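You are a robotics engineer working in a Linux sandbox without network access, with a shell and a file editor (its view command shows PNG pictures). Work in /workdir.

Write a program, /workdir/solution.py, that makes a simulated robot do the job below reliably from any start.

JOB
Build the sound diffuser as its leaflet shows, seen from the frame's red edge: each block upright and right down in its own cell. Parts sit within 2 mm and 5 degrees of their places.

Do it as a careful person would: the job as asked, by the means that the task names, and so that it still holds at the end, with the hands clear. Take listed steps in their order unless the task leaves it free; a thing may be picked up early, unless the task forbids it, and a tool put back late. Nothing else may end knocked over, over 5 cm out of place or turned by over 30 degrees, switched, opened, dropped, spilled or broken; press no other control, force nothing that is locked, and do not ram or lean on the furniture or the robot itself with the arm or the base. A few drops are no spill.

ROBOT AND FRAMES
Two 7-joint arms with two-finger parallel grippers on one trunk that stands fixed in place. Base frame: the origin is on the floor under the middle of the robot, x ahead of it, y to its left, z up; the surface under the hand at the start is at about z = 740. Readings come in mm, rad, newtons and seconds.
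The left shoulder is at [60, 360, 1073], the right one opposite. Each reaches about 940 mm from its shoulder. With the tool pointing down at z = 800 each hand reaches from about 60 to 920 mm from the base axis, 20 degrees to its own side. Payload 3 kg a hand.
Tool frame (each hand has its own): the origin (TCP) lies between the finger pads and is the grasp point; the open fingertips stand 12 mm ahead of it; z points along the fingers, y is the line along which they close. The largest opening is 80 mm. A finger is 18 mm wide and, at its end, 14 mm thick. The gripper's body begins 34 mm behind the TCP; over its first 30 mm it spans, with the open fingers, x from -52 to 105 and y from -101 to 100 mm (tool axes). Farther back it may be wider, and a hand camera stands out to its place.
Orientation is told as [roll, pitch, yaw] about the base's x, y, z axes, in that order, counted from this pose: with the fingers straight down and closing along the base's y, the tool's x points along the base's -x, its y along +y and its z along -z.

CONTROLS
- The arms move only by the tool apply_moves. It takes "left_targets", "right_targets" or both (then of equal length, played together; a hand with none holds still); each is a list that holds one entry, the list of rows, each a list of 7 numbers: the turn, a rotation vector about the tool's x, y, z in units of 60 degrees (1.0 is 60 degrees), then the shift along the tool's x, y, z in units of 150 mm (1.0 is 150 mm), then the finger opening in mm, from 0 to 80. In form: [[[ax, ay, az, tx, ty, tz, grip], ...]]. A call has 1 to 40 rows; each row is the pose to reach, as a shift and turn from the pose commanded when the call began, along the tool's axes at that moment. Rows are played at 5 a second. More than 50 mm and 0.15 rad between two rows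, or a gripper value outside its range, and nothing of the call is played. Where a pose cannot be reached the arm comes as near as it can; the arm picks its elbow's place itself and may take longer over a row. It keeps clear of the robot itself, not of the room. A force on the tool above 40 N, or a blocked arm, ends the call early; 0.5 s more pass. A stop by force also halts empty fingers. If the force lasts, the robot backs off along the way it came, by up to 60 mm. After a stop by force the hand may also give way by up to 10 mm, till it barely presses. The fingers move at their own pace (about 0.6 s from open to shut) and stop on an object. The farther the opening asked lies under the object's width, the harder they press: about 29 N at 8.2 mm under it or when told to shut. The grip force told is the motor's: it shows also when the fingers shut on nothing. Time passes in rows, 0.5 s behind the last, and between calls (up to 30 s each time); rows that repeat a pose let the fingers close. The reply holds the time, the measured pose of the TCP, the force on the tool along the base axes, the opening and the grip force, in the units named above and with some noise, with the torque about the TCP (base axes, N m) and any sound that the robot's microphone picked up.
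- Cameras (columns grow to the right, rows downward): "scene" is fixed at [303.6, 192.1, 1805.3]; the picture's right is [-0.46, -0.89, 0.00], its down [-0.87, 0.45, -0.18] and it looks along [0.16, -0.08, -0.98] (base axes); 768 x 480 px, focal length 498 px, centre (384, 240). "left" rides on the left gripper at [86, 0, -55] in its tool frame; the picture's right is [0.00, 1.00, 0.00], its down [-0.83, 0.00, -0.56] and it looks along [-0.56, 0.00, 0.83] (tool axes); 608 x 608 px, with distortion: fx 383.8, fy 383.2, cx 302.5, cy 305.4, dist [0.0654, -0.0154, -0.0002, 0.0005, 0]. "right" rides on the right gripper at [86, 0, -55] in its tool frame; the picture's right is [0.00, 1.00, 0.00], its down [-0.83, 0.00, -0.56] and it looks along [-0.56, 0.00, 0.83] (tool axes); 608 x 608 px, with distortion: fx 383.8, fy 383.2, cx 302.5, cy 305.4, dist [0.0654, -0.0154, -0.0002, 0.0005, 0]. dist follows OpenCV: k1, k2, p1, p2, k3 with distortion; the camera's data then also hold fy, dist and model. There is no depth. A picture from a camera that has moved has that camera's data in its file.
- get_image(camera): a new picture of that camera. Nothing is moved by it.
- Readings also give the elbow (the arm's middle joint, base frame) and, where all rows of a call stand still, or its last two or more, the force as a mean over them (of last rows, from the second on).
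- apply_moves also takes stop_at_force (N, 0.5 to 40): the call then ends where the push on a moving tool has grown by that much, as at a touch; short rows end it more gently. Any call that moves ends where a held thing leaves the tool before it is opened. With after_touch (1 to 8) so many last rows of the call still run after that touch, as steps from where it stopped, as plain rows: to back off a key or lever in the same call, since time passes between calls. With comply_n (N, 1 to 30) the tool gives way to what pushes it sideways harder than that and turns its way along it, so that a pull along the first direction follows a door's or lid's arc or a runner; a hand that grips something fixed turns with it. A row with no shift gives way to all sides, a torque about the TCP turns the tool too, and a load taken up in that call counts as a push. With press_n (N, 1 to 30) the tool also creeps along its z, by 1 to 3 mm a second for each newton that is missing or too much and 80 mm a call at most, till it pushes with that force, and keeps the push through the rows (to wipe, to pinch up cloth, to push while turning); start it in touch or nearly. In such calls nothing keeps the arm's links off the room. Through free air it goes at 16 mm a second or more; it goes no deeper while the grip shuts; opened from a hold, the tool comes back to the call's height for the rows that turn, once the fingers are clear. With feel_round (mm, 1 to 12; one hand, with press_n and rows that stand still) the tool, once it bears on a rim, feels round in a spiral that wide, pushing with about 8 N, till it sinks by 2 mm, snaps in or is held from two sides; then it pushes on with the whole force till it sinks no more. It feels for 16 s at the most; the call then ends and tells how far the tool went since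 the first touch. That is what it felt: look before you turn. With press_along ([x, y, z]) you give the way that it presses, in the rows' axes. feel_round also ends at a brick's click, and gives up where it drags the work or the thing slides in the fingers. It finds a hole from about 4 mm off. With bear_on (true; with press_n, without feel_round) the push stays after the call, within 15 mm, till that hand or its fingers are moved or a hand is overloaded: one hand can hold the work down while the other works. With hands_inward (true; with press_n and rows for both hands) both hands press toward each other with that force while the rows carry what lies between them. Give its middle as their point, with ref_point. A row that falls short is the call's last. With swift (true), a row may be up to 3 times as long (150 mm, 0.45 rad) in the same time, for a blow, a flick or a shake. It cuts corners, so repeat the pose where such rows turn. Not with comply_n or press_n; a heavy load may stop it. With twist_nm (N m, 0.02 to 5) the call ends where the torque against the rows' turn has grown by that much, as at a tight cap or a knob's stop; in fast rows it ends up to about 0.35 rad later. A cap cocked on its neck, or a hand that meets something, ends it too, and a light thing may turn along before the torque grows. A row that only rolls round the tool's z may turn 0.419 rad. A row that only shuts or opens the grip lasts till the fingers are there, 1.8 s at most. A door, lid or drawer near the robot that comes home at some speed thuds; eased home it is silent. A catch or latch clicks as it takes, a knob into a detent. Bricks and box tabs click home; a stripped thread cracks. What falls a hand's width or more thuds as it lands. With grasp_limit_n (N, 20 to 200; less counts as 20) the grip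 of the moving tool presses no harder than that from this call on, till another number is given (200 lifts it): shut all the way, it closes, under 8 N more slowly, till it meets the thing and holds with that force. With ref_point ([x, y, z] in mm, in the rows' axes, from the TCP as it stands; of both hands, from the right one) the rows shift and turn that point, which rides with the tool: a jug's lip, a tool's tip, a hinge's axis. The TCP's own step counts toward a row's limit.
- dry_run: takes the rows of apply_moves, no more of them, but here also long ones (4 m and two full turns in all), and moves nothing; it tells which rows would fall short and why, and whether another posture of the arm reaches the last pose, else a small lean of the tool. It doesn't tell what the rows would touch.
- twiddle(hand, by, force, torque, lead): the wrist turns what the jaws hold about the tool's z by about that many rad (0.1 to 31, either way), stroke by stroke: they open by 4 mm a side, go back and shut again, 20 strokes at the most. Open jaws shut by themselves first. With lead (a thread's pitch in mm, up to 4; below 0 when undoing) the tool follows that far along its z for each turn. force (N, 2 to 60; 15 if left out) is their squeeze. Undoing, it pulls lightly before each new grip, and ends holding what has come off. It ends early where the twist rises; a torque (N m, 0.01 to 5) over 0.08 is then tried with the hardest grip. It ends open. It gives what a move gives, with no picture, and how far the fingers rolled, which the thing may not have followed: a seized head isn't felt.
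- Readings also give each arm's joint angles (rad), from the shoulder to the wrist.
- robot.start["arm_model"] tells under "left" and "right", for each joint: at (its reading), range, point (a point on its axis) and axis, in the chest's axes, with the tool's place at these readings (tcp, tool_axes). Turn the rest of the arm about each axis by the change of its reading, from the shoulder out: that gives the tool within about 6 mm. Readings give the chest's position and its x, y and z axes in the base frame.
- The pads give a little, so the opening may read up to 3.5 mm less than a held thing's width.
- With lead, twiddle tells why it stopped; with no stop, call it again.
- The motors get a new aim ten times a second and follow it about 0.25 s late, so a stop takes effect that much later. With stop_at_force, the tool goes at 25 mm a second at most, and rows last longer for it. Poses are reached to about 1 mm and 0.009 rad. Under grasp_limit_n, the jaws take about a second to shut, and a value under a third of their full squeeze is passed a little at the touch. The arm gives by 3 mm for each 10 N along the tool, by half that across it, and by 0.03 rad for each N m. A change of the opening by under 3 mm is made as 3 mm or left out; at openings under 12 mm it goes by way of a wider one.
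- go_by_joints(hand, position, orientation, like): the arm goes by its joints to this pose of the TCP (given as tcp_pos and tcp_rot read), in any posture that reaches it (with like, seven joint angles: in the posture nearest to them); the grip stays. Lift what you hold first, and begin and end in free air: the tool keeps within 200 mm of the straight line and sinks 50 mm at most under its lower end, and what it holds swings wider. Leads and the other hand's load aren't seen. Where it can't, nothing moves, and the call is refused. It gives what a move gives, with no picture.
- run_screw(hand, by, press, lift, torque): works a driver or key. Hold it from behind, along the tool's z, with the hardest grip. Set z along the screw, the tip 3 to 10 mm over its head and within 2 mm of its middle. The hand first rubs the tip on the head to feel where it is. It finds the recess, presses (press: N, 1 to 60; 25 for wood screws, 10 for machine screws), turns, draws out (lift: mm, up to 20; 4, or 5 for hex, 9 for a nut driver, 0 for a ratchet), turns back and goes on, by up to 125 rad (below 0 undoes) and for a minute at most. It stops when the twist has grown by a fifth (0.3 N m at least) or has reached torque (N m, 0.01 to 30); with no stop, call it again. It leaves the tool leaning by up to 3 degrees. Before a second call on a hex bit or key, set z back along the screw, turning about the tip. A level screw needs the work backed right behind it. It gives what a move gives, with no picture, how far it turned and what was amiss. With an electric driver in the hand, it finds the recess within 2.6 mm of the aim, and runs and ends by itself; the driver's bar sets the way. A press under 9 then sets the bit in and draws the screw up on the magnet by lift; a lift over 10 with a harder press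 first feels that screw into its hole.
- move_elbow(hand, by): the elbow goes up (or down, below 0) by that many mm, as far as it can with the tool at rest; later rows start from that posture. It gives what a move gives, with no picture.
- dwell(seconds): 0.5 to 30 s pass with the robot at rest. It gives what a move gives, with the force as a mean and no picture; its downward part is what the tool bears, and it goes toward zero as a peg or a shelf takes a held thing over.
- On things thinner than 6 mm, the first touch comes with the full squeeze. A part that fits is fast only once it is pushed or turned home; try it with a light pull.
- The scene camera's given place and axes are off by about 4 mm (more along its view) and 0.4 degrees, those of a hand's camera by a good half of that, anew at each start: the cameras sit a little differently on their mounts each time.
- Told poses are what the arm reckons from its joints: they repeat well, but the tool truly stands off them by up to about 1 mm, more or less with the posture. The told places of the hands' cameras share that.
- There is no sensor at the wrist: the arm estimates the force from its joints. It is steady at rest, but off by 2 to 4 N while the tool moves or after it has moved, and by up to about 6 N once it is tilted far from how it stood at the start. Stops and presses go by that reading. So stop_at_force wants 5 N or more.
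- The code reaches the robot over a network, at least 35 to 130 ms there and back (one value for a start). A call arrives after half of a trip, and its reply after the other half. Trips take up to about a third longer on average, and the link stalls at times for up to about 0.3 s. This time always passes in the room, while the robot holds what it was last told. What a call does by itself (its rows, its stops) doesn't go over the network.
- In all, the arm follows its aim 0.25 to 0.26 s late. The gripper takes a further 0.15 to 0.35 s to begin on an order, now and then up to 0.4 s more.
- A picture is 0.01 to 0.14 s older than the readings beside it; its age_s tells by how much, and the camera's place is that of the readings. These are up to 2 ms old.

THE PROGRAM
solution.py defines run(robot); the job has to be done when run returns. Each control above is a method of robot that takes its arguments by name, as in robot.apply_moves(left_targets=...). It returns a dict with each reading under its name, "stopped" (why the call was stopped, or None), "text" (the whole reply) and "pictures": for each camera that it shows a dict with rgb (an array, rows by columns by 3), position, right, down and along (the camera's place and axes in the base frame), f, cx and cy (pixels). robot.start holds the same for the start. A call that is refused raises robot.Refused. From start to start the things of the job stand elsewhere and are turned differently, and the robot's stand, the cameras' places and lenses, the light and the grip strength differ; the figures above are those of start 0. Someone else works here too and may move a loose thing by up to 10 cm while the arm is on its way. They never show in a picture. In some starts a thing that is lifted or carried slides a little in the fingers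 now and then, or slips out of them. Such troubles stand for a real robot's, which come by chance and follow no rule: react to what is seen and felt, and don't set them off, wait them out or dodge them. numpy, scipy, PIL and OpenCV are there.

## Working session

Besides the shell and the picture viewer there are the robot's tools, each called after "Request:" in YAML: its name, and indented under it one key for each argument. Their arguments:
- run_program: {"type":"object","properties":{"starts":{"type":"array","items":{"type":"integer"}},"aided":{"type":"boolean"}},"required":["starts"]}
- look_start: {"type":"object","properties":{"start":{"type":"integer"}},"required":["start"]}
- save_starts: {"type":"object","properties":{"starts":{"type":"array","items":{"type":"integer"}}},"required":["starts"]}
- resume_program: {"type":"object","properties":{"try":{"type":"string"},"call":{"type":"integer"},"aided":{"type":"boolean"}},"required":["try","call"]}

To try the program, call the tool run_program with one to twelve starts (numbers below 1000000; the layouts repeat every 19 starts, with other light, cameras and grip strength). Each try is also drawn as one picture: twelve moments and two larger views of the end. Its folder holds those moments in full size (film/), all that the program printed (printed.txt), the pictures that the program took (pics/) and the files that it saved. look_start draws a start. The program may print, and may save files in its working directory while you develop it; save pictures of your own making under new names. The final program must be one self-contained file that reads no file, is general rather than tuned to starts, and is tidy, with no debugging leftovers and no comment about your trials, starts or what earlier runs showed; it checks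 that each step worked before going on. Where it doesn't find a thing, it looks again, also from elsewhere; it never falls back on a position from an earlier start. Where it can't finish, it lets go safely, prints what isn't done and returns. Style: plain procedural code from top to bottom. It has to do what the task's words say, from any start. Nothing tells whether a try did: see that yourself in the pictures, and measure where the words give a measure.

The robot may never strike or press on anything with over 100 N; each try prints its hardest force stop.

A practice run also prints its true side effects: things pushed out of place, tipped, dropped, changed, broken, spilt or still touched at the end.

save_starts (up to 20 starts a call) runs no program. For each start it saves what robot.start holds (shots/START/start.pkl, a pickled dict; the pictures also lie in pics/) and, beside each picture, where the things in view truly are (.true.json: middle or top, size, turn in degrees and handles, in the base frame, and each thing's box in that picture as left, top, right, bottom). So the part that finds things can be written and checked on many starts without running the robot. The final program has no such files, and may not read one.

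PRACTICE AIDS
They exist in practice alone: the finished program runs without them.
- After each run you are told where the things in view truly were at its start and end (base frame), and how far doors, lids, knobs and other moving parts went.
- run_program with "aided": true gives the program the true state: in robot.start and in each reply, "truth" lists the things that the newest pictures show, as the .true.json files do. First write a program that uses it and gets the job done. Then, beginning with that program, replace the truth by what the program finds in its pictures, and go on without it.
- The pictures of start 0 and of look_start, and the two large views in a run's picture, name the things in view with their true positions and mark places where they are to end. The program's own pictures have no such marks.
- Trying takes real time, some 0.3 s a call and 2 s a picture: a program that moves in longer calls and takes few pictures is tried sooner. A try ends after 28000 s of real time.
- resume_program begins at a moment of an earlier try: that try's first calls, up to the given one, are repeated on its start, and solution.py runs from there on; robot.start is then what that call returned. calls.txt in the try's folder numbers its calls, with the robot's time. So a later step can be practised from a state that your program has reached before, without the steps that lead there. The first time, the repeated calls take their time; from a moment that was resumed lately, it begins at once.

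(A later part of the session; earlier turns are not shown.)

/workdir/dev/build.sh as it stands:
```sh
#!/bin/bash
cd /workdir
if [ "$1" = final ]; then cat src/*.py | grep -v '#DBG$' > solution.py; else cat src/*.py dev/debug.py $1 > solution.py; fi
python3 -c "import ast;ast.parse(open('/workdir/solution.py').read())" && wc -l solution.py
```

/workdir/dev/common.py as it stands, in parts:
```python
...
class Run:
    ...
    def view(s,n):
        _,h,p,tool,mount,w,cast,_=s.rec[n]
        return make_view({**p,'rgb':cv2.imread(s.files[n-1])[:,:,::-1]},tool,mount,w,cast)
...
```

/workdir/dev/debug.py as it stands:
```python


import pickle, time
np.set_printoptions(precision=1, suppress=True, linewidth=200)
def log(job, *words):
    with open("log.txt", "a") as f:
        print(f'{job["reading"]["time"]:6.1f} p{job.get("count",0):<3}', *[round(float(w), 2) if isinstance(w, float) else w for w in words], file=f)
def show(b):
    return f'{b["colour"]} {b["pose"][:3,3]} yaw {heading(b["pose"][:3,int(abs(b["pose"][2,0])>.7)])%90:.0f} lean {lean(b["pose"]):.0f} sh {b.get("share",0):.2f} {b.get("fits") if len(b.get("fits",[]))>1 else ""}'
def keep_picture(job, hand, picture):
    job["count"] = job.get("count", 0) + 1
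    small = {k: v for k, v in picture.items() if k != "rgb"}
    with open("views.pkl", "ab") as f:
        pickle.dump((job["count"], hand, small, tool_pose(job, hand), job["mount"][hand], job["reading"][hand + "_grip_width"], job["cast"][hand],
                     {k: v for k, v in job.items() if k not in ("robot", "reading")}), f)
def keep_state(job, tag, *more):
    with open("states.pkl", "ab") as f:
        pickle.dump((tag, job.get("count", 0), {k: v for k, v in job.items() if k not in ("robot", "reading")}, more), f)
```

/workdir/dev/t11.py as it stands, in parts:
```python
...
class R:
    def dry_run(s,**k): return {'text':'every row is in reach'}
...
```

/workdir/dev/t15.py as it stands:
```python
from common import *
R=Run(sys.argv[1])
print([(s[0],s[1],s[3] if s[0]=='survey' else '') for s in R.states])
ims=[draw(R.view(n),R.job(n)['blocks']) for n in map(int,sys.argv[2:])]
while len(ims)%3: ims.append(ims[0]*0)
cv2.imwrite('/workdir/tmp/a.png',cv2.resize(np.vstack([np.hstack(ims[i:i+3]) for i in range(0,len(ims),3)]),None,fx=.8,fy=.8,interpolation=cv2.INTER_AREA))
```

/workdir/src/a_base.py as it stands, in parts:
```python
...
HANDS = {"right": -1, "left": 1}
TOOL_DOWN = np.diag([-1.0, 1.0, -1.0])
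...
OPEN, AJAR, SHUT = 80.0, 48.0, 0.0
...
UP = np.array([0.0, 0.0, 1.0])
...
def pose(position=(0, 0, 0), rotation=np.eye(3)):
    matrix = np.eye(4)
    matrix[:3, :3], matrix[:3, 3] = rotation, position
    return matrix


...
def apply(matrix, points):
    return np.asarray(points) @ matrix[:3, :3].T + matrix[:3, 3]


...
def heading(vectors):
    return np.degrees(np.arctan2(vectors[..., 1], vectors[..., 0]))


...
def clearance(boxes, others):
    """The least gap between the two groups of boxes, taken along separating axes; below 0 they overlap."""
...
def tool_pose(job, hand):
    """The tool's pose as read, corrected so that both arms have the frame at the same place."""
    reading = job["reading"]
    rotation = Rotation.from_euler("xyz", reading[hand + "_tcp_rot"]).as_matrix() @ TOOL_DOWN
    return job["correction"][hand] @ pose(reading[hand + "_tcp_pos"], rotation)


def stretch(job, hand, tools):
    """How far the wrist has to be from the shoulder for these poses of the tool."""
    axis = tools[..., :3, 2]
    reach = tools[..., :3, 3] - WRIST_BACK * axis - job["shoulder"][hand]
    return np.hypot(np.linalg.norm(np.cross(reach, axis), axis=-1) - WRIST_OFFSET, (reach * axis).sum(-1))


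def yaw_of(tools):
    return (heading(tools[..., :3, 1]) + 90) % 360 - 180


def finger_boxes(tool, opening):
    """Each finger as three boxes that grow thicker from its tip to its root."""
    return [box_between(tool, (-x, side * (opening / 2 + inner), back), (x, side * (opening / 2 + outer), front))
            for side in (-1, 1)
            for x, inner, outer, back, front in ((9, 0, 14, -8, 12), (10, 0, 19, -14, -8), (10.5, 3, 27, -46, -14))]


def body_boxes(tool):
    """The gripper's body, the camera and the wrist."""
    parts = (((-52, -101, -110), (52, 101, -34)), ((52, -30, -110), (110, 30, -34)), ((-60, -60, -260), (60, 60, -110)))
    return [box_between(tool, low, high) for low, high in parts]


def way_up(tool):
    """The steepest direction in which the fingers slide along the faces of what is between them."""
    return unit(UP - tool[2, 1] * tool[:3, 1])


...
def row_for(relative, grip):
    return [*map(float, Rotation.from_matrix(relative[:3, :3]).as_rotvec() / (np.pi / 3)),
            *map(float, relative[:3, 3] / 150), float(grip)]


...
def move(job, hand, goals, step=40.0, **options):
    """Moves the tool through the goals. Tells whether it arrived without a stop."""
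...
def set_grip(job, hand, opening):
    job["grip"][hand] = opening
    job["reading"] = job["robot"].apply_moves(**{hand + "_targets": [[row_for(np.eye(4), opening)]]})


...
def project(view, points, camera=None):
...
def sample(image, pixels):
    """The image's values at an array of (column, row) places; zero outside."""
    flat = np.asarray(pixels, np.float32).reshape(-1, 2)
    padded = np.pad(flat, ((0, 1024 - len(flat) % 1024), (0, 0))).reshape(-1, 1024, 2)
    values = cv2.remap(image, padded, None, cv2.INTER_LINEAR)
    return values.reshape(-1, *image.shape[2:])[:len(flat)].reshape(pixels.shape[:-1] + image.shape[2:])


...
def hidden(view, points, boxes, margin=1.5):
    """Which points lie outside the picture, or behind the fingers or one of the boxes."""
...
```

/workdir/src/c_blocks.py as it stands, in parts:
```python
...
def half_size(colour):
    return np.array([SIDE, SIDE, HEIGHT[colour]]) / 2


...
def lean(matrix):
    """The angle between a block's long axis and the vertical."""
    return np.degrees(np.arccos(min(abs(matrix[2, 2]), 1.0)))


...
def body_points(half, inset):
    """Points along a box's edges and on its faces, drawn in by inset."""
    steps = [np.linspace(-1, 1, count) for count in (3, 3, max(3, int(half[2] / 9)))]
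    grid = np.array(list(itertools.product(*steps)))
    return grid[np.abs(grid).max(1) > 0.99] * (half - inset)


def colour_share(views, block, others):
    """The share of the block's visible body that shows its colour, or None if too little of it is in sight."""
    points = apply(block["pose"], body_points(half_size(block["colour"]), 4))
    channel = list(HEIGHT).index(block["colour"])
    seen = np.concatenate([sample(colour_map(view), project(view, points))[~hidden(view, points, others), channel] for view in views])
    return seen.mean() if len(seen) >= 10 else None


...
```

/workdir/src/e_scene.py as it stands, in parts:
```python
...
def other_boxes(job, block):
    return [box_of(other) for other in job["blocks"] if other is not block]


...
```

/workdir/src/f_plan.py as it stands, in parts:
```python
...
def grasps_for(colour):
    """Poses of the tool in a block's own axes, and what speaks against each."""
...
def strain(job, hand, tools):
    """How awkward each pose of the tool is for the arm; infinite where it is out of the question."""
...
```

Request:
run_program:
  starts: [0,1,2,4,6,8]

```text
start 0: the program ran to its end; ended at 240 s after 151 calls; force stops 0; side effects: none; picture: runs/014_start0/film.png
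truly, at the start (base frame, mm): white diffuser block middle [392.0, 38.0, 768.0], turned 67.0 degrees; white diffuser block middle [366.0, -120.0, 768.0], turned -175.0 degrees; white diffuser block middle [301.0, 287.0, 759.0], turned 81.0 degrees; white diffuser block middle [386.0, -228.0, 768.0], turned -90.0 degrees; orange diffuser block middle [386.0, 168.0, 782.0], turned -87.0 degrees; orange diffuser block middle [386.0, -302.0, 782.0], turned -93.0 degrees; orange diffuser block middle [461.0, 242.0, 782.0], turned -90.0 degrees; orange diffuser block middle [462.0, -205.0, 782.0], turned 127.0 degrees; orange diffuser block middle [461.0, 168.0, 782.0], turned -94.0 degrees; blue diffuser block middle [461.0, -302.0, 796.0], turned -90.0 degrees; blue diffuser block middle [536.0, 242.0, 796.0], turned -87.0 degrees; blue diffuser block middle [536.0, -228.0, 796.0], turned -94.0 degrees; blue diffuser block middle [536.0, 168.0, 796.0], turned -90.0 degrees; blue diffuser block middle [536.0, -302.0, 796.0], turned -87.0 degrees; brown diffuser block middle [611.0, 242.0, 810.0], turned -94.0 degrees; brown diffuser block middle [611.0, -228.0, 810.0], turned -90.0 degrees
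truly, at the end (base frame, mm): white diffuser block middle [566.0, -9.0, 777.0], turned 0.0 degrees; white diffuser block middle [524.0, -51.0, 777.0], turned 180.0 degrees; white diffuser block middle [301.0, 287.0, 759.0], turned 81.0 degrees; white diffuser block middle [608.0, -136.0, 777.0], turned -180.0 degrees; orange diffuser block middle [374.0, -111.0, 782.0], turned -90.0 degrees; orange diffuser block middle [386.0, -302.0, 782.0], turned -93.0 degrees; orange diffuser block middle [461.0, 242.0, 782.0], turned -90.0 degrees; orange diffuser block middle [462.0, -205.0, 782.0], turned 127.0 degrees; orange diffuser block middle [461.0, 168.0, 782.0], turned -94.0 degrees; blue diffuser block middle [461.0, -302.0, 796.0], turned -90.0 degrees; blue diffuser block middle [536.0, 242.0, 796.0], turned -87.0 degrees; blue diffuser block middle [536.0, -228.0, 796.0], turned -94.0 degrees; blue diffuser block middle [377.0, 138.0, 796.0], turned -90.0 degrees; blue diffuser block middle [536.0, -302.0, 796.0], turned -87.0 degrees; brown diffuser block middle [611.0, 242.0, 810.0], turned -94.0 degrees; brown diffuser block middle [611.0, -228.0, 810.0], turned -90.0 degrees
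Not finished: no white block was found that a hand can take and set in. Cells still to fill, as (row from the red edge, column from the right): [(0, 0), (0, 1), (0, 3), (0, 4), (0, 5), (1, 0), (1, 1), (1, 2), (1, 4), (1, 5), (2, 1), (2, 2), (2, 3), (2, 4), (2, 5)]

start 1: the program ran to its end; ended at 624 s after 389 calls; force stops 0; side effects: none; picture: runs/014_start1/film.png
truly, at the start (base frame, mm): white diffuser block middle [480.0, -100.0, 768.0], turned -59.0 degrees; white diffuser block middle [486.0, -295.0, 768.0], turned -87.0 degrees; white diffuser block middle [458.0, 135.0, 768.0], turned -146.0 degrees; white diffuser block middle [486.0, -378.0, 768.0], turned -90.0 degrees; orange diffuser block middle [486.0, 18.0, 782.0], turned -87.0 degrees; orange diffuser block middle [496.0, -464.0, 782.0], turned -74.0 degrees; orange diffuser block middle [581.0, 136.0, 782.0], turned 178.0 degrees; orange diffuser block middle [561.0, -378.0, 782.0], turned -87.0 degrees; orange diffuser block middle [561.0, 18.0, 782.0], turned -94.0 degrees; blue diffuser block middle [561.0, -452.0, 796.0], turned -90.0 degrees; blue diffuser block middle [636.0, 92.0, 796.0], turned -87.0 degrees; blue diffuser block middle [636.0, -378.0, 796.0], turned -94.0 degrees; blue diffuser block middle [636.0, 18.0, 796.0], turned -90.0 degrees; blue diffuser block middle [636.0, -452.0, 796.0], turned -87.0 degrees; brown diffuser block middle [711.0, 92.0, 810.0], turned -94.0 degrees; brown diffuser block middle [711.0, -378.0, 810.0], turned -90.0 degrees
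truly, at the end (base frame, mm): white diffuser block middle [667.0, -159.0, 777.0], turned 0.0 degrees; white diffuser block middle [625.0, -200.0, 777.0], turned -90.0 degrees; white diffuser block middle [709.0, -116.0, 777.0], turned 180.0 degrees; white diffuser block middle [709.0, -285.0, 777.0], turned -180.0 degrees; orange diffuser block middle [708.0, -201.0, 791.0], turned -90.0 degrees; orange diffuser block middle [667.0, -286.0, 791.0], turned 180.0 degrees; orange diffuser block middle [667.0, -74.0, 791.0], turned -90.0 degrees; orange diffuser block middle [625.0, -244.0, 791.0], turned -90.0 degrees; orange diffuser block middle [624.0, -117.0, 791.0], turned -90.0 degrees; blue diffuser block middle [709.0, -243.0, 805.0], turned -90.0 degrees; blue diffuser block middle [708.0, -74.0, 805.0], turned -90.0 degrees; blue diffuser block middle [667.0, -201.0, 805.0], turned -90.0 degrees; blue diffuser block middle [624.0, -159.0, 805.0], turned -90.0 degrees; blue diffuser block middle [625.0, -285.0, 805.0], turned -90.0 degrees; brown diffuser block middle [625.0, -74.0, 819.0], turned -90.0 degrees; brown diffuser block middle [709.0, -158.0, 819.0], turned -90.0 degrees
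The diffuser is built.

start 2: the program ran to its end; ended at 853 s after 526 calls; force stops 0; side effects: none; picture: runs/014_start2/film.png
truly, at the start (base frame, mm): white diffuser block middle [325.0, 80.0, 768.0], turned 176.0 degrees; white diffuser block middle [346.0, -108.0, 768.0], turned -151.0 degrees; white diffuser block middle [290.0, 248.0, 768.0], turned 164.0 degrees; white diffuser block middle [347.0, -205.0, 768.0], turned 99.0 degrees; orange diffuser block middle [336.0, 168.0, 782.0], turned -87.0 degrees; orange diffuser block middle [336.0, -302.0, 782.0], turned -93.0 degrees; orange diffuser block middle [411.0, 242.0, 782.0], turned -90.0 degrees; orange diffuser block middle [411.0, -228.0, 782.0], turned -87.0 degrees; orange diffuser block middle [411.0, 168.0, 782.0], turned -94.0 degrees; blue diffuser block middle [411.0, -302.0, 796.0], turned -90.0 degrees; blue diffuser block middle [486.0, 242.0, 796.0], turned -87.0 degrees; blue diffuser block middle [486.0, -228.0, 796.0], turned -94.0 degrees; blue diffuser block middle [486.0, 168.0, 796.0], turned -90.0 degrees; blue diffuser block middle [486.0, -302.0, 796.0], turned -87.0 degrees; brown diffuser block middle [561.0, 242.0, 810.0], turned -94.0 degrees; brown diffuser block middle [561.0, -228.0, 810.0], turned -90.0 degrees
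truly, at the end (base frame, mm): white diffuser block middle [517.0, -9.0, 777.0], turned 90.0 degrees; white diffuser block middle [474.0, -50.0, 777.0], turned -180.0 degrees; white diffuser block middle [558.0, 34.0, 777.0], turned 180.0 degrees; white diffuser block middle [559.0, -136.0, 777.0], turned 90.0 degrees; orange diffuser block middle [516.0, -135.0, 791.0], turned 1.0 degrees; orange diffuser block middle [516.0, 76.0, 791.0], turned 0.0 degrees; orange diffuser block middle [475.0, -94.0, 791.0], turned -90.0 degrees; orange diffuser block middle [474.0, 34.0, 791.0], turned -90.0 degrees; blue diffuser block middle [516.0, -51.0, 805.0], turned -89.0 degrees; blue diffuser block middle [558.0, 76.0, 805.0], turned -90.0 degrees; blue diffuser block middle [559.0, -94.0, 805.0], turned -90.0 degrees; blue diffuser block middle [475.0, -8.0, 805.0], turned -90.0 degrees; blue diffuser block middle [474.0, -135.0, 805.0], turned -90.0 degrees; brown diffuser block middle [474.0, 76.0, 819.0], turned -90.0 degrees; brown diffuser block middle [559.0, -8.0, 819.0], turned -90.0 degrees; brown diffuser block middle [517.0, 33.0, 819.0], turned -90.0 degrees
The diffuser is built.

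start 4: the program ran to its end; ended at 700 s after 436 calls; force stops 0; side effects: none; picture: runs/014_start4/film.png
truly, at the start (base frame, mm): white diffuser block middle [367.0, -87.0, 768.0], turned -8.0 degrees; white diffuser block middle [359.0, -266.0, 768.0], turned -119.0 degrees; white diffuser block middle [362.0, 136.0, 768.0], turned -166.0 degrees; white diffuser block middle [386.0, -378.0, 768.0], turned -90.0 degrees; orange diffuser block middle [386.0, 18.0, 782.0], turned -87.0 degrees; orange diffuser block middle [386.0, -452.0, 782.0], turned -93.0 degrees; orange diffuser block middle [461.0, 92.0, 782.0], turned -90.0 degrees; orange diffuser block middle [461.0, -378.0, 782.0], turned -87.0 degrees; orange diffuser block middle [462.0, 1.0, 782.0], turned -121.0 degrees; blue diffuser block middle [461.0, -452.0, 796.0], turned -90.0 degrees; blue diffuser block middle [536.0, 92.0, 796.0], turned -87.0 degrees; blue diffuser block middle [536.0, -378.0, 796.0], turned -94.0 degrees; blue diffuser block middle [536.0, 18.0, 796.0], turned -90.0 degrees; blue diffuser block middle [536.0, -452.0, 796.0], turned -87.0 degrees; brown diffuser block middle [611.0, 92.0, 810.0], turned -94.0 degrees; brown diffuser block middle [611.0, -378.0, 810.0], turned -90.0 degrees
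truly, at the end (base frame, mm): white diffuser block middle [566.0, -159.0, 777.0], turned -90.0 degrees; white diffuser block middle [524.0, -201.0, 777.0], turned -89.0 degrees; white diffuser block middle [609.0, -117.0, 777.0], turned 90.0 degrees; white diffuser block middle [609.0, -285.0, 777.0], turned -179.0 degrees; orange diffuser block middle [524.0, -117.0, 791.0], turned -90.0 degrees; orange diffuser block middle [566.0, -286.0, 791.0], turned 180.0 degrees; orange diffuser block middle [567.0, -74.0, 791.0], turned 90.0 degrees; orange diffuser block middle [524.0, -244.0, 791.0], turned -90.0 degrees; orange diffuser block middle [608.0, -201.0, 791.0], turned 180.0 degrees; blue diffuser block middle [609.0, -243.0, 805.0], turned -90.0 degrees; blue diffuser block middle [608.0, -74.0, 805.0], turned -90.0 degrees; blue diffuser block middle [566.0, -200.0, 805.0], turned -90.0 degrees; blue diffuser block middle [524.0, -159.0, 805.0], turned -90.0 degrees; blue diffuser block middle [525.0, -286.0, 805.0], turned -90.0 degrees; brown diffuser block middle [524.0, -74.0, 819.0], turned -91.0 degrees; brown diffuser block middle [609.0, -158.0, 819.0], turned -90.0 degrees
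The diffuser is built.

start 6: the program ran to its end; ended at 641 s after 421 calls; force stops 0; side effects: none; picture: runs/014_start6/film.png
truly, at the start (base frame, mm): white diffuser block middle [330.0, -120.0, 768.0], turned -7.0 degrees; white diffuser block middle [317.0, -237.0, 768.0], turned -6.0 degrees; white diffuser block middle [336.0, 92.0, 768.0], turned -93.0 degrees; white diffuser block middle [368.0, -370.0, 768.0], turned 1.0 degrees; orange diffuser block middle [336.0, 18.0, 782.0], turned -87.0 degrees; orange diffuser block middle [336.0, -452.0, 782.0], turned -94.0 degrees; orange diffuser block middle [411.0, 92.0, 782.0], turned -90.0 degrees; orange diffuser block middle [427.0, -373.0, 782.0], turned -165.0 degrees; orange diffuser block middle [411.0, 18.0, 782.0], turned -94.0 degrees; blue diffuser block middle [411.0, -452.0, 796.0], turned -90.0 degrees; blue diffuser block middle [485.0, 118.0, 796.0], turned -70.0 degrees; blue diffuser block middle [486.0, -378.0, 796.0], turned -94.0 degrees; blue diffuser block middle [486.0, 18.0, 796.0], turned -90.0 degrees; blue diffuser block middle [486.0, -452.0, 796.0], turned -87.0 degrees; brown diffuser block middle [561.0, 92.0, 810.0], turned -94.0 degrees; brown diffuser block middle [561.0, -378.0, 810.0], turned -90.0 degrees
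truly, at the end (base frame, mm): white diffuser block middle [516.0, -159.0, 777.0], turned 0.0 degrees; white diffuser block middle [474.0, -200.0, 777.0], turned 0.0 degrees; white diffuser block middle [559.0, -116.0, 777.0], turned -90.0 degrees; white diffuser block middle [559.0, -285.0, 777.0], turned -90.0 degrees; orange diffuser block middle [474.0, -117.0, 791.0], turned -90.0 degrees; orange diffuser block middle [474.0, -243.0, 791.0], turned -90.0 degrees; orange diffuser block middle [516.0, -74.0, 791.0], turned 0.0 degrees; orange diffuser block middle [517.0, -286.0, 791.0], turned 90.0 degrees; orange diffuser block middle [559.0, -201.0, 791.0], turned -90.0 degrees; blue diffuser block middle [516.0, -201.0, 805.0], turned -90.0 degrees; blue diffuser block middle [558.0, -75.0, 805.0], turned -90.0 degrees; blue diffuser block middle [558.0, -243.0, 805.0], turned -90.0 degrees; blue diffuser block middle [474.0, -158.0, 805.0], turned -90.0 degrees; blue diffuser block middle [475.0, -286.0, 805.0], turned -90.0 degrees; brown diffuser block middle [474.0, -74.0, 819.0], turned -90.0 degrees; brown diffuser block middle [558.0, -159.0, 819.0], turned -90.0 degrees
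The diffuser is built.

start 8: the program ran to its end; ended at 592 s after 382 calls; force stops 0; side effects: none; picture: runs/014_start8/film.png
truly, at the start (base frame, mm): white diffuser block middle [445.0, -61.0, 768.0], turned -160.0 degrees; white diffuser block middle [428.0, -206.0, 768.0], turned -120.0 degrees; white diffuser block middle [409.0, 176.0, 768.0], turned 16.0 degrees; white diffuser block middle [442.0, -322.0, 768.0], turned 16.0 degrees; orange diffuser block middle [436.0, 68.0, 782.0], turned -87.0 degrees; orange diffuser block middle [436.0, -402.0, 782.0], turned -94.0 degrees; orange diffuser block middle [515.0, 165.0, 782.0], turned 99.0 degrees; orange diffuser block middle [511.0, -328.0, 782.0], turned -87.0 degrees; orange diffuser block middle [511.0, 68.0, 782.0], turned -94.0 degrees; blue diffuser block middle [511.0, -402.0, 796.0], turned -90.0 degrees; blue diffuser block middle [586.0, 142.0, 796.0], turned -87.0 degrees; blue diffuser block middle [586.0, -328.0, 796.0], turned -94.0 degrees; blue diffuser block middle [586.0, 68.0, 796.0], turned -90.0 degrees; blue diffuser block middle [586.0, -402.0, 796.0], turned -87.0 degrees; brown diffuser block middle [661.0, 142.0, 810.0], turned -94.0 degrees; brown diffuser block middle [655.0, -316.0, 810.0], turned -64.0 degrees
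truly, at the end (base frame, mm): white diffuser block middle [616.0, -109.0, 777.0], turned 91.0 degrees; white diffuser block middle [574.0, -151.0, 777.0], turned -90.0 degrees; white diffuser block middle [659.0, -66.0, 777.0], turned -90.0 degrees; white diffuser block middle [659.0, -235.0, 777.0], turned -180.0 degrees; orange diffuser block middle [659.0, -151.0, 791.0], turned -89.0 degrees; orange diffuser block middle [616.0, -236.0, 791.0], turned 180.0 degrees; orange diffuser block middle [616.0, -24.0, 791.0], turned 180.0 degrees; orange diffuser block middle [574.0, -193.0, 791.0], turned -90.0 degrees; orange diffuser block middle [574.0, -66.0, 791.0], turned -90.0 degrees; blue diffuser block middle [574.0, -236.0, 805.0], turned -90.0 degrees; blue diffuser block middle [658.0, -25.0, 805.0], turned -90.0 degrees; blue diffuser block middle [616.0, -151.0, 805.0], turned -90.0 degrees; blue diffuser block middle [574.0, -109.0, 805.0], turned -90.0 degrees; blue diffuser block middle [658.0, -194.0, 805.0], turned -91.0 degrees; brown diffuser block middle [574.0, -25.0, 819.0], turned -90.0 degrees; brown diffuser block middle [658.0, -108.0, 819.0], turned -90.0 degrees
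The diffuser is built.
```

```bash
cd /workdir && cat > dev/sum.py <<'E'
import sys,glob,re
for d in sorted(glob.glob('/workdir/runs/'+sys.argv[1]+'*'),key=lambda d:(d.split('_')[0],int(d.split('start')[1]))):
    L=open(d+'/log.txt').read().split('\n'); out=[]; nt=0; nd=0; miss=0; first=True
    for l in L:
        t=l.split()[0] if l else ''; s=re.sub(r'\s+',' ',l)
        if 'TRANSFER' in l:
            nt+=1; first=False; cur=s
            if 'to (array' in l: out.append(re.sub(r' sh .*grasp',' g',s)[:150])
        elif ' down [' in l:
            z=float(re.findall(r'down \[(.*?)\]',l)[0].split()[2]); nd+=1; miss+=z>2
        elif 'survey' in l:
            if not first or ' 6 ' not in l: out.append(s.replace("'",'')[:70])
        elif 'found' in l and (not first or l.endswith('True')): out.append(s[:100])
        elif 'gone' in l: out.append(s[:110])
        elif 'move ended' in l and 'force on the tool changed' not in l: out.append(s[:140])
        elif 'SLID' in l and float(l.split()[3])<.7: out.append(s[:90])
        elif ' look ' in l:
            sh=float(re.findall(r'sh ([\d.]+)',l)[0])
            if sh<.6: out.append(s[:110])
        elif ' grip ' in l and abs(float(l.split()[3])-38)>2: out.append(s)
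        elif ' frame ' in l and float(l.split()[3])<.4: out.append(s[:70])
    print('==',d.split('/')[-1],'transfers',nt,'downs',nd,'rim',miss)
    for o in out: print('   ',o)
E
python3 dev/sum.py 014
```

```text
== 014_start0 transfers 6 downs 6 rim 0
     59.2 p17 found white [300.4 286.8 759.8] yaw 81 lean 90 sh 0.84 [0.69, 0.84, 0.49] True
     141.3 p30 hold 0.51 SLID 1.0 0 0 [-2.3 0. -1.2] [0.1 1.2 0. ]
     152.4 p32 TRANSFER left brown [604.1 154.7 810.8] yaw 36 lean 0 g [ 0. 0. 49.] yaw 36 tilt 0 to (array([375.9, 12.8, 810.8]), 0) 0
     175.1 p37 TRANSFER left orange [384.9 168.4 782.8] yaw 4 lean 0 g [ 0. 0. 21.] yaw 4 tilt 0 to (array([ 375.6, -112.2, 782.8]), 0) 0
     199.2 p42 TRANSFER left blue [535.1 167.9 796.8] yaw 0 lean 0 g [ 0. 0. 35.] yaw 0 tilt 0 to (array([376.2, 137.8, 796.8]), 0) 0
     236.3 p53 survey 6 {white: 0, orange: 0, blue: 0, brown: 0}
== 014_start1 transfers 20 downs 19 rim 0
     161.7 p34 TRANSFER right orange [ 561. -377. 782.4] yaw 3 lean 0 g [ 0. 0. 30.] yaw 3 tilt 0 to (array([ 476.2, -137.2, 782.4]), 0) 0
     201.3 p45 survey 6 {white: 0, orange: 0, blue: 0, brown: 0}
     220.0 p48 hold 0.64 SLID 1.0 0 0 [-0.2 0.4 -0.9] [ 0. 0.2 -0. ]
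     477.0 p98 hold 0.68 SLID 0.98 0 0 [-2.2 0.3 -1.6] [ 0.3 -0.2 0.1]
     556.4 p113 hold 0.43 SLID 0.87 0 0 [-3.2 1.2 -0.6] [-0.8 -0.6 0.3]
     620.7 p126 survey 6 {white: 0, orange: 0, blue: 0, brown: 0}
== 014_start2 transfers 24 downs 21 rim 2
     96.1 p24 look white [325.2 80.6 768.1] yaw 86 lean 0 sh 0.00 [0.94, 0.82, 0.46] [-0.2 0.6 0. ]
     113.6 p30 found white [324.3 80. 768.1] yaw 85 lean 0 sh 0.72 [0.79, 0.65, 0.61] False
     113.6 p30 survey 6 {white: 0, orange: 0, blue: 0, brown: 0}
     128.4 p32 look white [325. 80.3 768.1] yaw 86 lean 0 sh 0.00 [0.84, 0.69, 0.44] [-0. 0.5 -0. ]
     145.7 p38 found white [324.1 79.9 768.1] yaw 86 lean 0 sh 0.67 [0.81, 0.58, 0.59] False
     145.7 p38 survey 6 {white: 0, orange: 0, blue: 0, brown: 0}
     162.4 p40 look white [325.3 80.4 768.1] yaw 85 lean 0 sh 0.00 [0.88, 0.74, 0.49] [-0.1 0.4 -0. ]
     180.1 p46 found white [226.7 192.4 764.6] yaw 89 lean 15 sh 0.65 [0.65, 0.57, 0.52] True
     180.1 p46 survey 6 {white: 0, orange: 0, blue: 0, brown: 0}
     213.4 p54 found white [324.3 80.3 768.1] yaw 86 lean 0 sh 0.66 [0.87, 0.59, 0.63] False
     213.4 p54 survey 14 {white: 0, orange: 0, blue: 0, brown: 0}
     231.4 p56 look white [324.9 80.6 768.1] yaw 85 lean 0 sh 0.00 [0.88, 0.78, 0.52] [-0.3 0.7 -0. ]
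     249.0 p62 found white [226.7 278.2 764.3] yaw 0 lean 89 sh 0.63 [0.63, 0.52, 0.53] True
     249.0 p62 survey 6 {white: 0, orange: 0, blue: 0, brown: 0}
     282.5 p70 found white [227.5 293.7 759.6] yaw 89 lean 5 sh 0.60 [0.6, 0.54, 0.5] True
     282.5 p70 survey 14 {white: 0, orange: 0, blue: 0, brown: 0}
     322.3 p78 found white [324.1 80.1 768.1] yaw 86 lean 0 sh 0.60 [0.88, 0.58, 0.63] True
     322.3 p78 survey 22 {white: 0, orange: 0, blue: 0, brown: 0}
     448.3 p94 move ended left [-0.4 -1.5 4.8] 0.31
     455.0 p95 move ended left [-0.3 0.6 -4.6] 0.48
     568.9 p115 TRANSFER right blue [ 410.7 -301. 796.1] yaw 0 lean 0 g [ 0. 0. 35.] yaw 0 tilt 0 to (array([325.3, 61.6, 796.1]), 0) 0
     733.2 p150 look blue [557. 76.5 805.1] yaw 90 lean 0 sh 0.57 [-0.4 0.5 -0. ]
     850.8 p176 survey 6 {white: 0, orange: 0, blue: 0, brown: 0}
== 014_start4 transfers 22 downs 19 rim 0
     165.2 p35 hold 0.57 SLID 1.0 0 0 [-0.8 0.1 -1. ] [ 0. 1.1 -0.1]
     189.0 p39 move ended right stopped in row 5 (right hand): the held thing left the tool; the commanded [-138.1 135. -11.3] 3.53
     209.0 p45 found orange [384.4 17.4 782.5] yaw 4 lean 0 sh 0.87 False
     209.0 p45 survey 6 {white: 0, orange: 0, blue: 0, brown: 0}
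     254.3 p52 move ended right stopped in row 8 (right hand): the held thing left the tool; the commanded [-96.2 151.9 -0.2] 80.34
     272.6 p58 found orange [407.1 72.9 769.5] yaw 35 lean 90 sh 0.76 True
     272.6 p58 survey 6 {white: 0, orange: 0, blue: 0, brown: 0}
     361.6 p73 TRANSFER right orange [407.1 72.9 769.5] yaw 35 lean 90 g [ -6. 0. -18.] yaw 35 tilt 60 to (array([375.9, -88.1, 782.5]), 0) 90
     474.1 p95 move ended right stopped in row 4 (right hand): the held thing left the tool; the commanded [ -31.5 -177.2 -61.3] 3.86
     493.0 p101 found blue [ 535.2 -378. 796.5] yaw 86 lean 0 sh 0.92 False
     493.0 p101 survey 6 {white: 0, orange: 0, blue: 0, brown: 0}
     696.4 p142 survey 6 {white: 0, orange: 0, blue: 0, brown: 0}
== 014_start6 transfers 21 downs 19 rim 0
     102.5 p24 look white [ 316.2 -237. 769. ] yaw 84 lean 0 sh 0.00 [0.35, 0.35, 0.3] [ 0. 0.7 -0. ]
     119.4 p30 found white [ 358. -185.4 769. ] yaw 77 lean 0 sh 0.79 [0.79, 0.64, 0.62] False
     119.4 p30 survey 6 {white: 0, orange: 0, blue: 0, brown: 0}
     177.4 p40 TRANSFER right blue [ 410.2 -452.7 797. ] yaw 0 lean 0 g [ 0. 0. 35.] yaw 0 tilt 0 to (array([ 326. , -162.9, 797. ]), 0) 0
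     578.5 p117 move ended right stopped in row 13 (right hand): the held thing left the tool; the commanded [ 24.7 -115.7 -0.4] 2.42
     595.0 p123 found brown [ 545.8 -387.6 811. ] yaw 86 lean 0 sh 0.95 False
     595.0 p123 survey 6 {white: 0, orange: 0, blue: 0, brown: 0}
     616.9 p127 frame 0.38 [-0.2 0.2 -0. ] (0, 0)
     634.1 p131 move ended left [-3.1 -0.9 -3.3] 0.63
     637.5 p134 survey 6 {white: 0, orange: 0, blue: 0, brown: 0}
== 014_start8 transfers 19 downs 20 rim 1
     147.5 p32 TRANSFER right white [ 441. -321.5 768.6] yaw 15 lean 0 g [0. 6. 4.] yaw 105 tilt 45 to (array([ 425.7, -113.3, 768.6]), 0) 0
     239.7 p50 hold 0.68 SLID 0.91 0 0 [-0.5 -0.2 -0.9] [ 0.4 1.1 -0.1]
     512.7 p102 move ended right [0.7 0.5 4. ] 0.2
     519.6 p103 move ended right [-1.4 0.2 -5.1] 0.33
     582.9 p116 move ended left [-0. 2.4 -3.6] 0.5
     588.9 p119 survey 6 {white: 0, orange: 0, blue: 0, brown: 0}
```

```bash
cd /workdir && awk '$1>=425 && $1<=470' runs/014_start2/log.txt | cut -c1-200; echo; awk '$1>=490 && $1<=525' runs/014_start8/log.txt | cut -c1-200; echo;  awk '$1>=610 && $1<=640' runs/014_start6/log.txt | cut -c1-200; grep -h "dry run" runs/014_start0/log.txt | cut -c1-260 | head -5; grep -c "dry run" runs/014_start*/log.txt
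```

```text
 430.4 p92    look white [ 347.9 -205.5  768.1] yaw 9 lean 0 sh 0.87 [0.87, 0.7, 0.69] [ 0.2 -0.4  0. ]
 432.2 p92    grip 37.2 43.6
 436.5 p93    hold 0.97  0.94 0 0 [ 1.   0.2 -0.2] [ 0.   0.5 -0. ]
 439.6 p94    hold 1.0  1.0 0 0 [ 0.1  0.1 -0. ] [ 0.   0.2 -0. ]
 439.6 p94    frame 1.0 [ 0.6 -0.2  1.1] (0, 0)
 441.1 p94      line up [ 0.3  1.2 -0. ]
 442.6 p94      line up [ 1.2  0.5 -0. ]
 444.2 p94      line up [-0.5  0.1 -0. ]
 445.9 p94      line up [-0.4 -0.  -0. ]
 448.3 p94  move ended left  [-0.4 -1.5  4.8] 0.31
 448.3 p94    down [ 0.5 -0.1 -0.2] [0.3, 2.7, 4.6]
 451.2 p95    look white [ 559.5 -135.5  777.1] yaw 1 lean 0 sh 0.97  [ 1.3 -0.3  0. ]
 451.2 p95  TRANSFER left orange [334.8 168.1 782.1] yaw 4 lean 0 sh 0.94  grasp [ 0.  0. 21.] yaw 4 tilt 0 to (2, 2) 0
 455.0 p95  move ended left  [-0.3  0.6 -4.6] 0.48
 456.7 p95  TRANSFER left orange [334.8 168.1 782.1] yaw 4 lean 0 sh 0.94  grasp [ 0.  0. 21.] yaw -86 tilt 0 to (2, 2) 0
 460.4 p96    look orange [335.5 168.8 782.1] yaw 4 lean 0 sh 1.00  [0.7 0.7 0. ]
 465.3 p97    look orange [335.3 167.9 782.1] yaw 4 lean 0 sh 0.97  [-0.2 -0.9  0. ]
 467.0 p97    grip 37.4 44.1

 491.1 p98    look brown [ 615.7 -193.5  819.6] yaw 90 lean 0 sh 0.94  [ 0. -0. -0.]
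 491.1 p98  TRANSFER right brown [ 653.9 -315.8  810.6] yaw 26 lean 0 sh 0.89  grasp [ 0.  0. 49.] yaw 26 tilt 0 to (2, 3) 0
 493.3 p99    look brown [ 653.9 -316.2  810.6] yaw 27 lean 0 sh 0.84  [-0.1 -0.4 -0. ]
 496.4 p100   look brown [ 654.  -316.1  810.6] yaw 26 lean 0 sh 0.83  [ 0.1  0.  -0. ]
 498.1 p100   grip 38.0 23.3
 502.9 p101   hold 0.96  0.97 0 0 [-0.6 -0.5 -0. ] [0.4 0.2 0. ]
 508.9 p102   hold 0.9  0.95 0 0 [-0.   0.1 -0. ] [-0.1  0.2  0. ]
 508.9 p102   frame 0.55 [0.4 0.2 0. ] (0, 0)
 510.4 p102     line up [ 0.2  0.1 -0. ]
 512.7 p102 move ended right  [0.7 0.5 4. ] 0.2
 512.7 p102   down [ 0.7  0.6 -1. ] [-1.5, -0.9, 10.3]
 515.9 p103   look brown [ 658.2 -108.3  819.6] yaw 90 lean 0 sh 0.80  [ 0.3  0.6 -0. ]
 519.6 p103 move ended right  [-1.4  0.2 -5.1] 0.33
 519.6 p103 TRANSFER left brown [660.   67.7 810.6] yaw 2 lean 0 sh 0.87  grasp [ 0.  0. 49.] yaw 2 tilt 0 to (1, 4) 0
 523.2 p104   look brown [660.   68.5 810.6] yaw 3 lean 0 sh 0.73  [-0.   0.8 -0. ]

 610.6 p126   hold 0.96  0.97 0 0 [-0.5  0.3  0. ] [-0.2 -0.2 -0. ]
 616.9 p127   hold 0.92  0.96 0 0 [ 0.3  0.  -0. ] [0.1 0.5 0. ]
 616.9 p127   frame 0.38 [-0.2  0.2 -0. ] (0, 0)
 618.4 p127     line up [0.1 0.2 0. ]
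 620.6 p127 move ended right stopped in row 8 (right hand): the force on the tool changed by as much as  [ 0.5 -0.2  4.9] 0.23
 620.6 p127   down [ 0.4 -0.3 -0.1] [1.2, -0.5, 0.0]
 622.8 p128   look brown [ 515.2 -243.9  820. ] yaw 90 lean 0 sh 0.91  [-0.6 -0.1 -0. ]
 634.1 p131 move ended left  [-3.1 -0.9 -3.3] 0.63
 637.5 p134 survey 6 {'white': 0, 'orange': 0, 'blue': 0, 'brown': 0}
runs/014_start0/log.txt:0
runs/014_start1/log.txt:0
runs/014_start2/log.txt:0
runs/014_start4/log.txt:0
runs/014_start6/log.txt:3
runs/014_start8/log.txt:0
```

```bash
cd /workdir/dev && python3 t15.py 014_start2 23 24 32 56 150 62 >/dev/null && cat > t17.py <<'E'
from common import *
R=Run('014_start2')
for tag,n,job,more in R.states:
    if tag=='look':
        v=R.view(n); b=more[0]; P=apply(b['pose'],body_points(half_size(b['colour']),4))
        l=sample(v['log'],project(v,P))[~hidden(v,P,[])]
        print(n,R.rec[n][1],R.rec[n][6],np.percentile(l-l[:,1:2],[10,50,90],axis=0).round(2).tolist(),np.percentile(l.max(1),[10,50,90]),colour_share([v],b,[]))
E
python3 t17.py
```

```text
24 right [-0.02  0.    0.03] [[0.21, 0.0, -0.5], [0.23, 0.0, -0.44], [0.28, 0.0, -0.4]] [4.14 4.33 4.45] 0.49680483
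32 right [-0.02  0.    0.03] [[0.21, 0.0, -0.47], [0.23, 0.0, -0.44], [0.27, 0.0, -0.4]] [4.11 4.24 4.34] 0.55087364
40 right [-0.02  0.    0.03] [[0.19, 0.0, -0.47], [0.24, 0.0, -0.43], [0.28, 0.0, -0.38]] [4.   4.16 4.28] 0.55701774
56 right [-0.02  0.    0.03] [[0.21, 0.0, -0.45], [0.23, 0.0, -0.43], [0.27, 0.0, -0.37]] [4.01 4.16 4.28] 0.5818688
```

View /workdir/tmp/a.png

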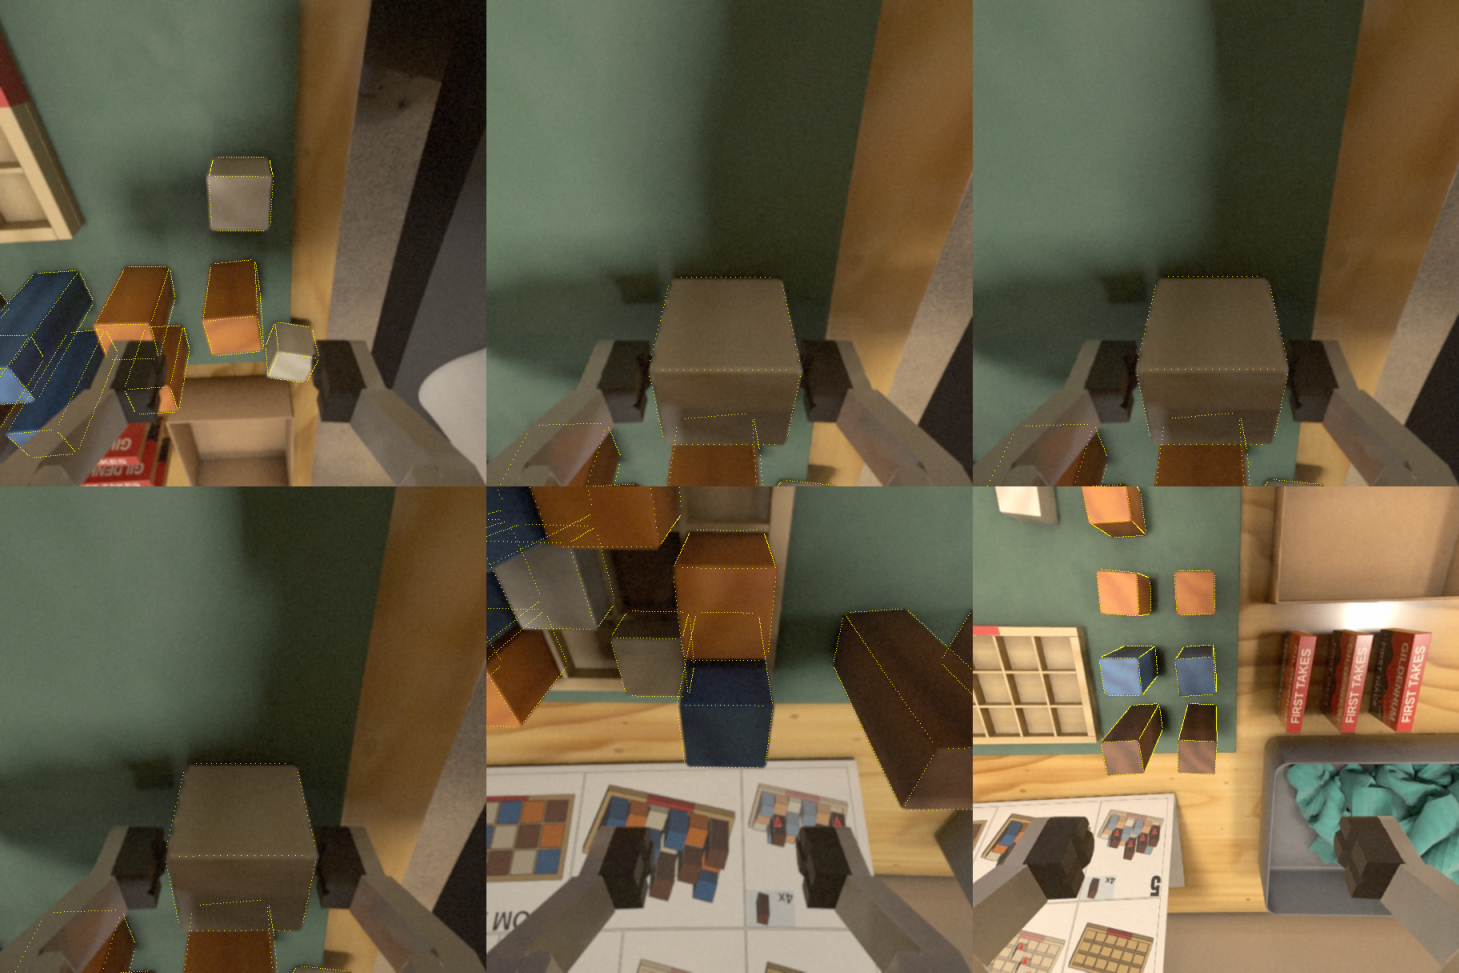

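```bash
cd /workdir/dev && cat > t18.py <<'E'
from common import *
R=Run('014_start0')
job=R.job(32)
b=[b for b in job['blocks'] if b['colour']=='white' and lean(b['pose'])>45][0]
print(b['pose'], job['mat'])
G,C=grasps_for('white')
for h in HANDS:
    tools=b['pose']@G; s=strain(job,h,tools); side=HANDS[h]
    for k in range(len(G)):
        t=tools[k]
        if -t[2,2]>.42 and abs(t[2,1])<.6 and abs(G[k][2,3])in(7,4,0) :
            st=[stretch(job,h,pose(z*UP)@t) for z in (0,70,140)]
            tw=side*(heading(t[:3,3]-job['shoulder'][h])-yaw_of(t))
            fing=[p for z in (0,15,35,70,120) for p in finger_boxes(pose(z*way_up(t))@t,AJAR)]; body=[p for z in (0,15,35,70,120) for p in body_boxes(pose(z*way_up(t))@t)]
            print(h,k,'gtilt',round(lean(G[k])),'z',t[:3,2],'yaw',round(yaw_of(t)),'tw',round(tw),np.round(st),round(s[k],1),'clear',round(clearance(fing+body,other_boxes(job,b))),round(clearance(fing+body,job['ground'])),round(clearance(body,job['fixtures'])))
E
python3 t18.py
```

```text
[[  0.16   0.     0.99 300.42]
 [  0.99  -0.    -0.16 286.75]
 [  0.     1.    -0.   759.77]
 [  0.     0.     0.     1.  ]] (np.float64(-230.0), np.float64(-318.0), np.float64(318.0))
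right 123 gtilt 30 z [-0.86  0.14 -0.5 ] yaw -9 tw -78 [692. 678. 670.] inf clear -40 -19 -59
right 127 gtilt 30 z [ 0.86 -0.14 -0.5 ] yaw 171 tw 101 [623. 605. 594.] inf clear 71 -9 33
right 145 gtilt 30 z [-0.86  0.14 -0.5 ] yaw 171 tw 102 [692. 678. 670.] inf clear -40 -59 -59
right 149 gtilt 30 z [ 0.86 -0.14 -0.5 ] yaw -9 tw -79 [623. 605. 594.] inf clear 71 -59 33
right 171 gtilt 45 z [-0.7   0.11 -0.71] yaw -9 tw -78 [664. 654. 650.] inf clear -20 2 -38
right 175 gtilt 45 z [ 0.7  -0.11 -0.71] yaw 171 tw 101 [609. 595. 589.] inf clear 68 10 26
right 185 gtilt 45 z [-0.7   0.11 -0.71] yaw 171 tw 102 [664. 654. 650.] inf clear -20 -39 -38
right 189 gtilt 45 z [ 0.7  -0.11 -0.71] yaw -9 tw -79 [609. 595. 589.] inf clear 68 -29 26
right 203 gtilt 60 z [-0.49  0.08 -0.87] yaw -9 tw -78 [642. 634. 633.] inf clear -11 10 -22
right 207 gtilt 60 z [ 0.49 -0.08 -0.87] yaw 171 tw 101 [603. 592. 589.] inf clear 55 10 20
right 217 gtilt 60 z [-0.49  0.08 -0.87] yaw 171 tw 102 [642. 634. 633.] inf clear -11 -11 -22
right 221 gtilt 60 z [ 0.49 -0.08 -0.87] yaw -9 tw -79 [603. 592. 589.] inf clear 55 -1 20
right 235 gtilt 90 z [-0.  0. -1.] yaw -9 tw -79 [611. 603. 603.] inf clear 27 7 3
right 239 gtilt 90 z [-0.  0. -1.] yaw 171 tw 101 [611. 603. 603.] inf clear 27 7 3
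right 241 gtilt 90 z [-0.  0. -1.] yaw 171 tw 101 [611. 603. 603.] inf clear 27 7 3
right 245 gtilt 90 z [-0.  0. -1.] yaw -9 tw -79 [611. 603. 603.] inf clear 27 7 3
left 123 gtilt 30 z [-0.86  0.14 -0.5 ] yaw -9 tw -8 [415. 398. 392.] 10.2 clear -40 -19 -59
left 127 gtilt 30 z [ 0.86 -0.14 -0.5 ] yaw 171 tw -188 [173. 125.  99.] inf clear 71 -9 33
left 145 gtilt 30 z [-0.86  0.14 -0.5 ] yaw 171 tw -188 [415. 398. 392.] inf clear -40 -59 -59
left 149 gtilt 30 z [ 0.86 -0.14 -0.5 ] yaw -9 tw -8 [173. 125.  99.] inf clear 71 -59 33
left 171 gtilt 45 z [-0.7   0.11 -0.71] yaw -9 tw -8 [353. 340. 341.] 7.7 clear -20 2 -38
left 175 gtilt 45 z [ 0.7  -0.11 -0.71] yaw 171 tw -188 [186. 144.  88.] inf clear 68 10 26
left 185 gtilt 45 z [-0.7   0.11 -0.71] yaw 171 tw -188 [353. 340. 341.] inf clear -20 -39 -38
left 189 gtilt 45 z [ 0.7  -0.11 -0.71] yaw -9 tw -8 [186. 144.  88.] inf clear 68 -29 26
left 203 gtilt 60 z [-0.49  0.08 -0.87] yaw -9 tw -8 [294. 282. 287.] 5.2 clear -11 10 -22
left 207 gtilt 60 z [ 0.49 -0.08 -0.87] yaw 171 tw -188 [183. 122.  75.] inf clear 55 10 20
left 217 gtilt 60 z [-0.49  0.08 -0.87] yaw 171 tw -188 [294. 282. 287.] inf clear -11 -11 -22
left 221 gtilt 60 z [ 0.49 -0.08 -0.87] yaw -9 tw -8 [183. 122.  75.] inf clear 55 -1 20
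left 235 gtilt 90 z [-0.  0. -1.] yaw -9 tw -8 [195. 167. 167.] inf clear 27 7 3
left 239 gtilt 90 z [-0.  0. -1.] yaw 171 tw -188 [195. 167. 167.] inf clear 27 7 3
left 241 gtilt 90 z [-0.  0. -1.] yaw 171 tw -188 [195. 167. 167.] inf clear 27 7 3
left 245 gtilt 90 z [-0.  0. -1.] yaw -9 tw -8 [195. 167. 167.] inf clear 27 7 3
```

```bash
cd /workdir && cat > dev/exp3.py <<'E'

def build(job):
    r=job["robot"]
    def P(tag): print(tag, tool_pose(job,h)[:3,3], job["aim"][h][:3,3], job["reading"]["stopped"], '|', job["reading"]["text"][:420].replace('\n',' / '))
    h="left"
    move(job,h,[pose([300,600,1090],TOOL_DOWN)]); P("parked")
    h="right"
    start=job["aim"][h]
    for y in (290,340,400):
      for x in (300,450):
        print(x,y,r.dry_run(right_targets=[[row_for(np.linalg.inv(start)@t,48) for t in (pose([x,y,900],TOOL_DOWN),pose([x,y,770],TOOL_DOWN))]])["text"][:150])
    move(job,h,[pose([1000,-300,1000],TOOL_DOWN)]); P("far")
    set_grip(job,h,80); P("rest")
    job["reading"]=r.apply_moves(right_targets=[[[0,0,0,.2,0,0,80]]]); P("back 30")
    move(job,h,[pose([300,290,930],TOOL_DOWN)]); P("cross")
    r.get_image(camera="scene")
    return None
E
dev/build.sh dev/exp3.py
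```

```text
1242 solution.py
```

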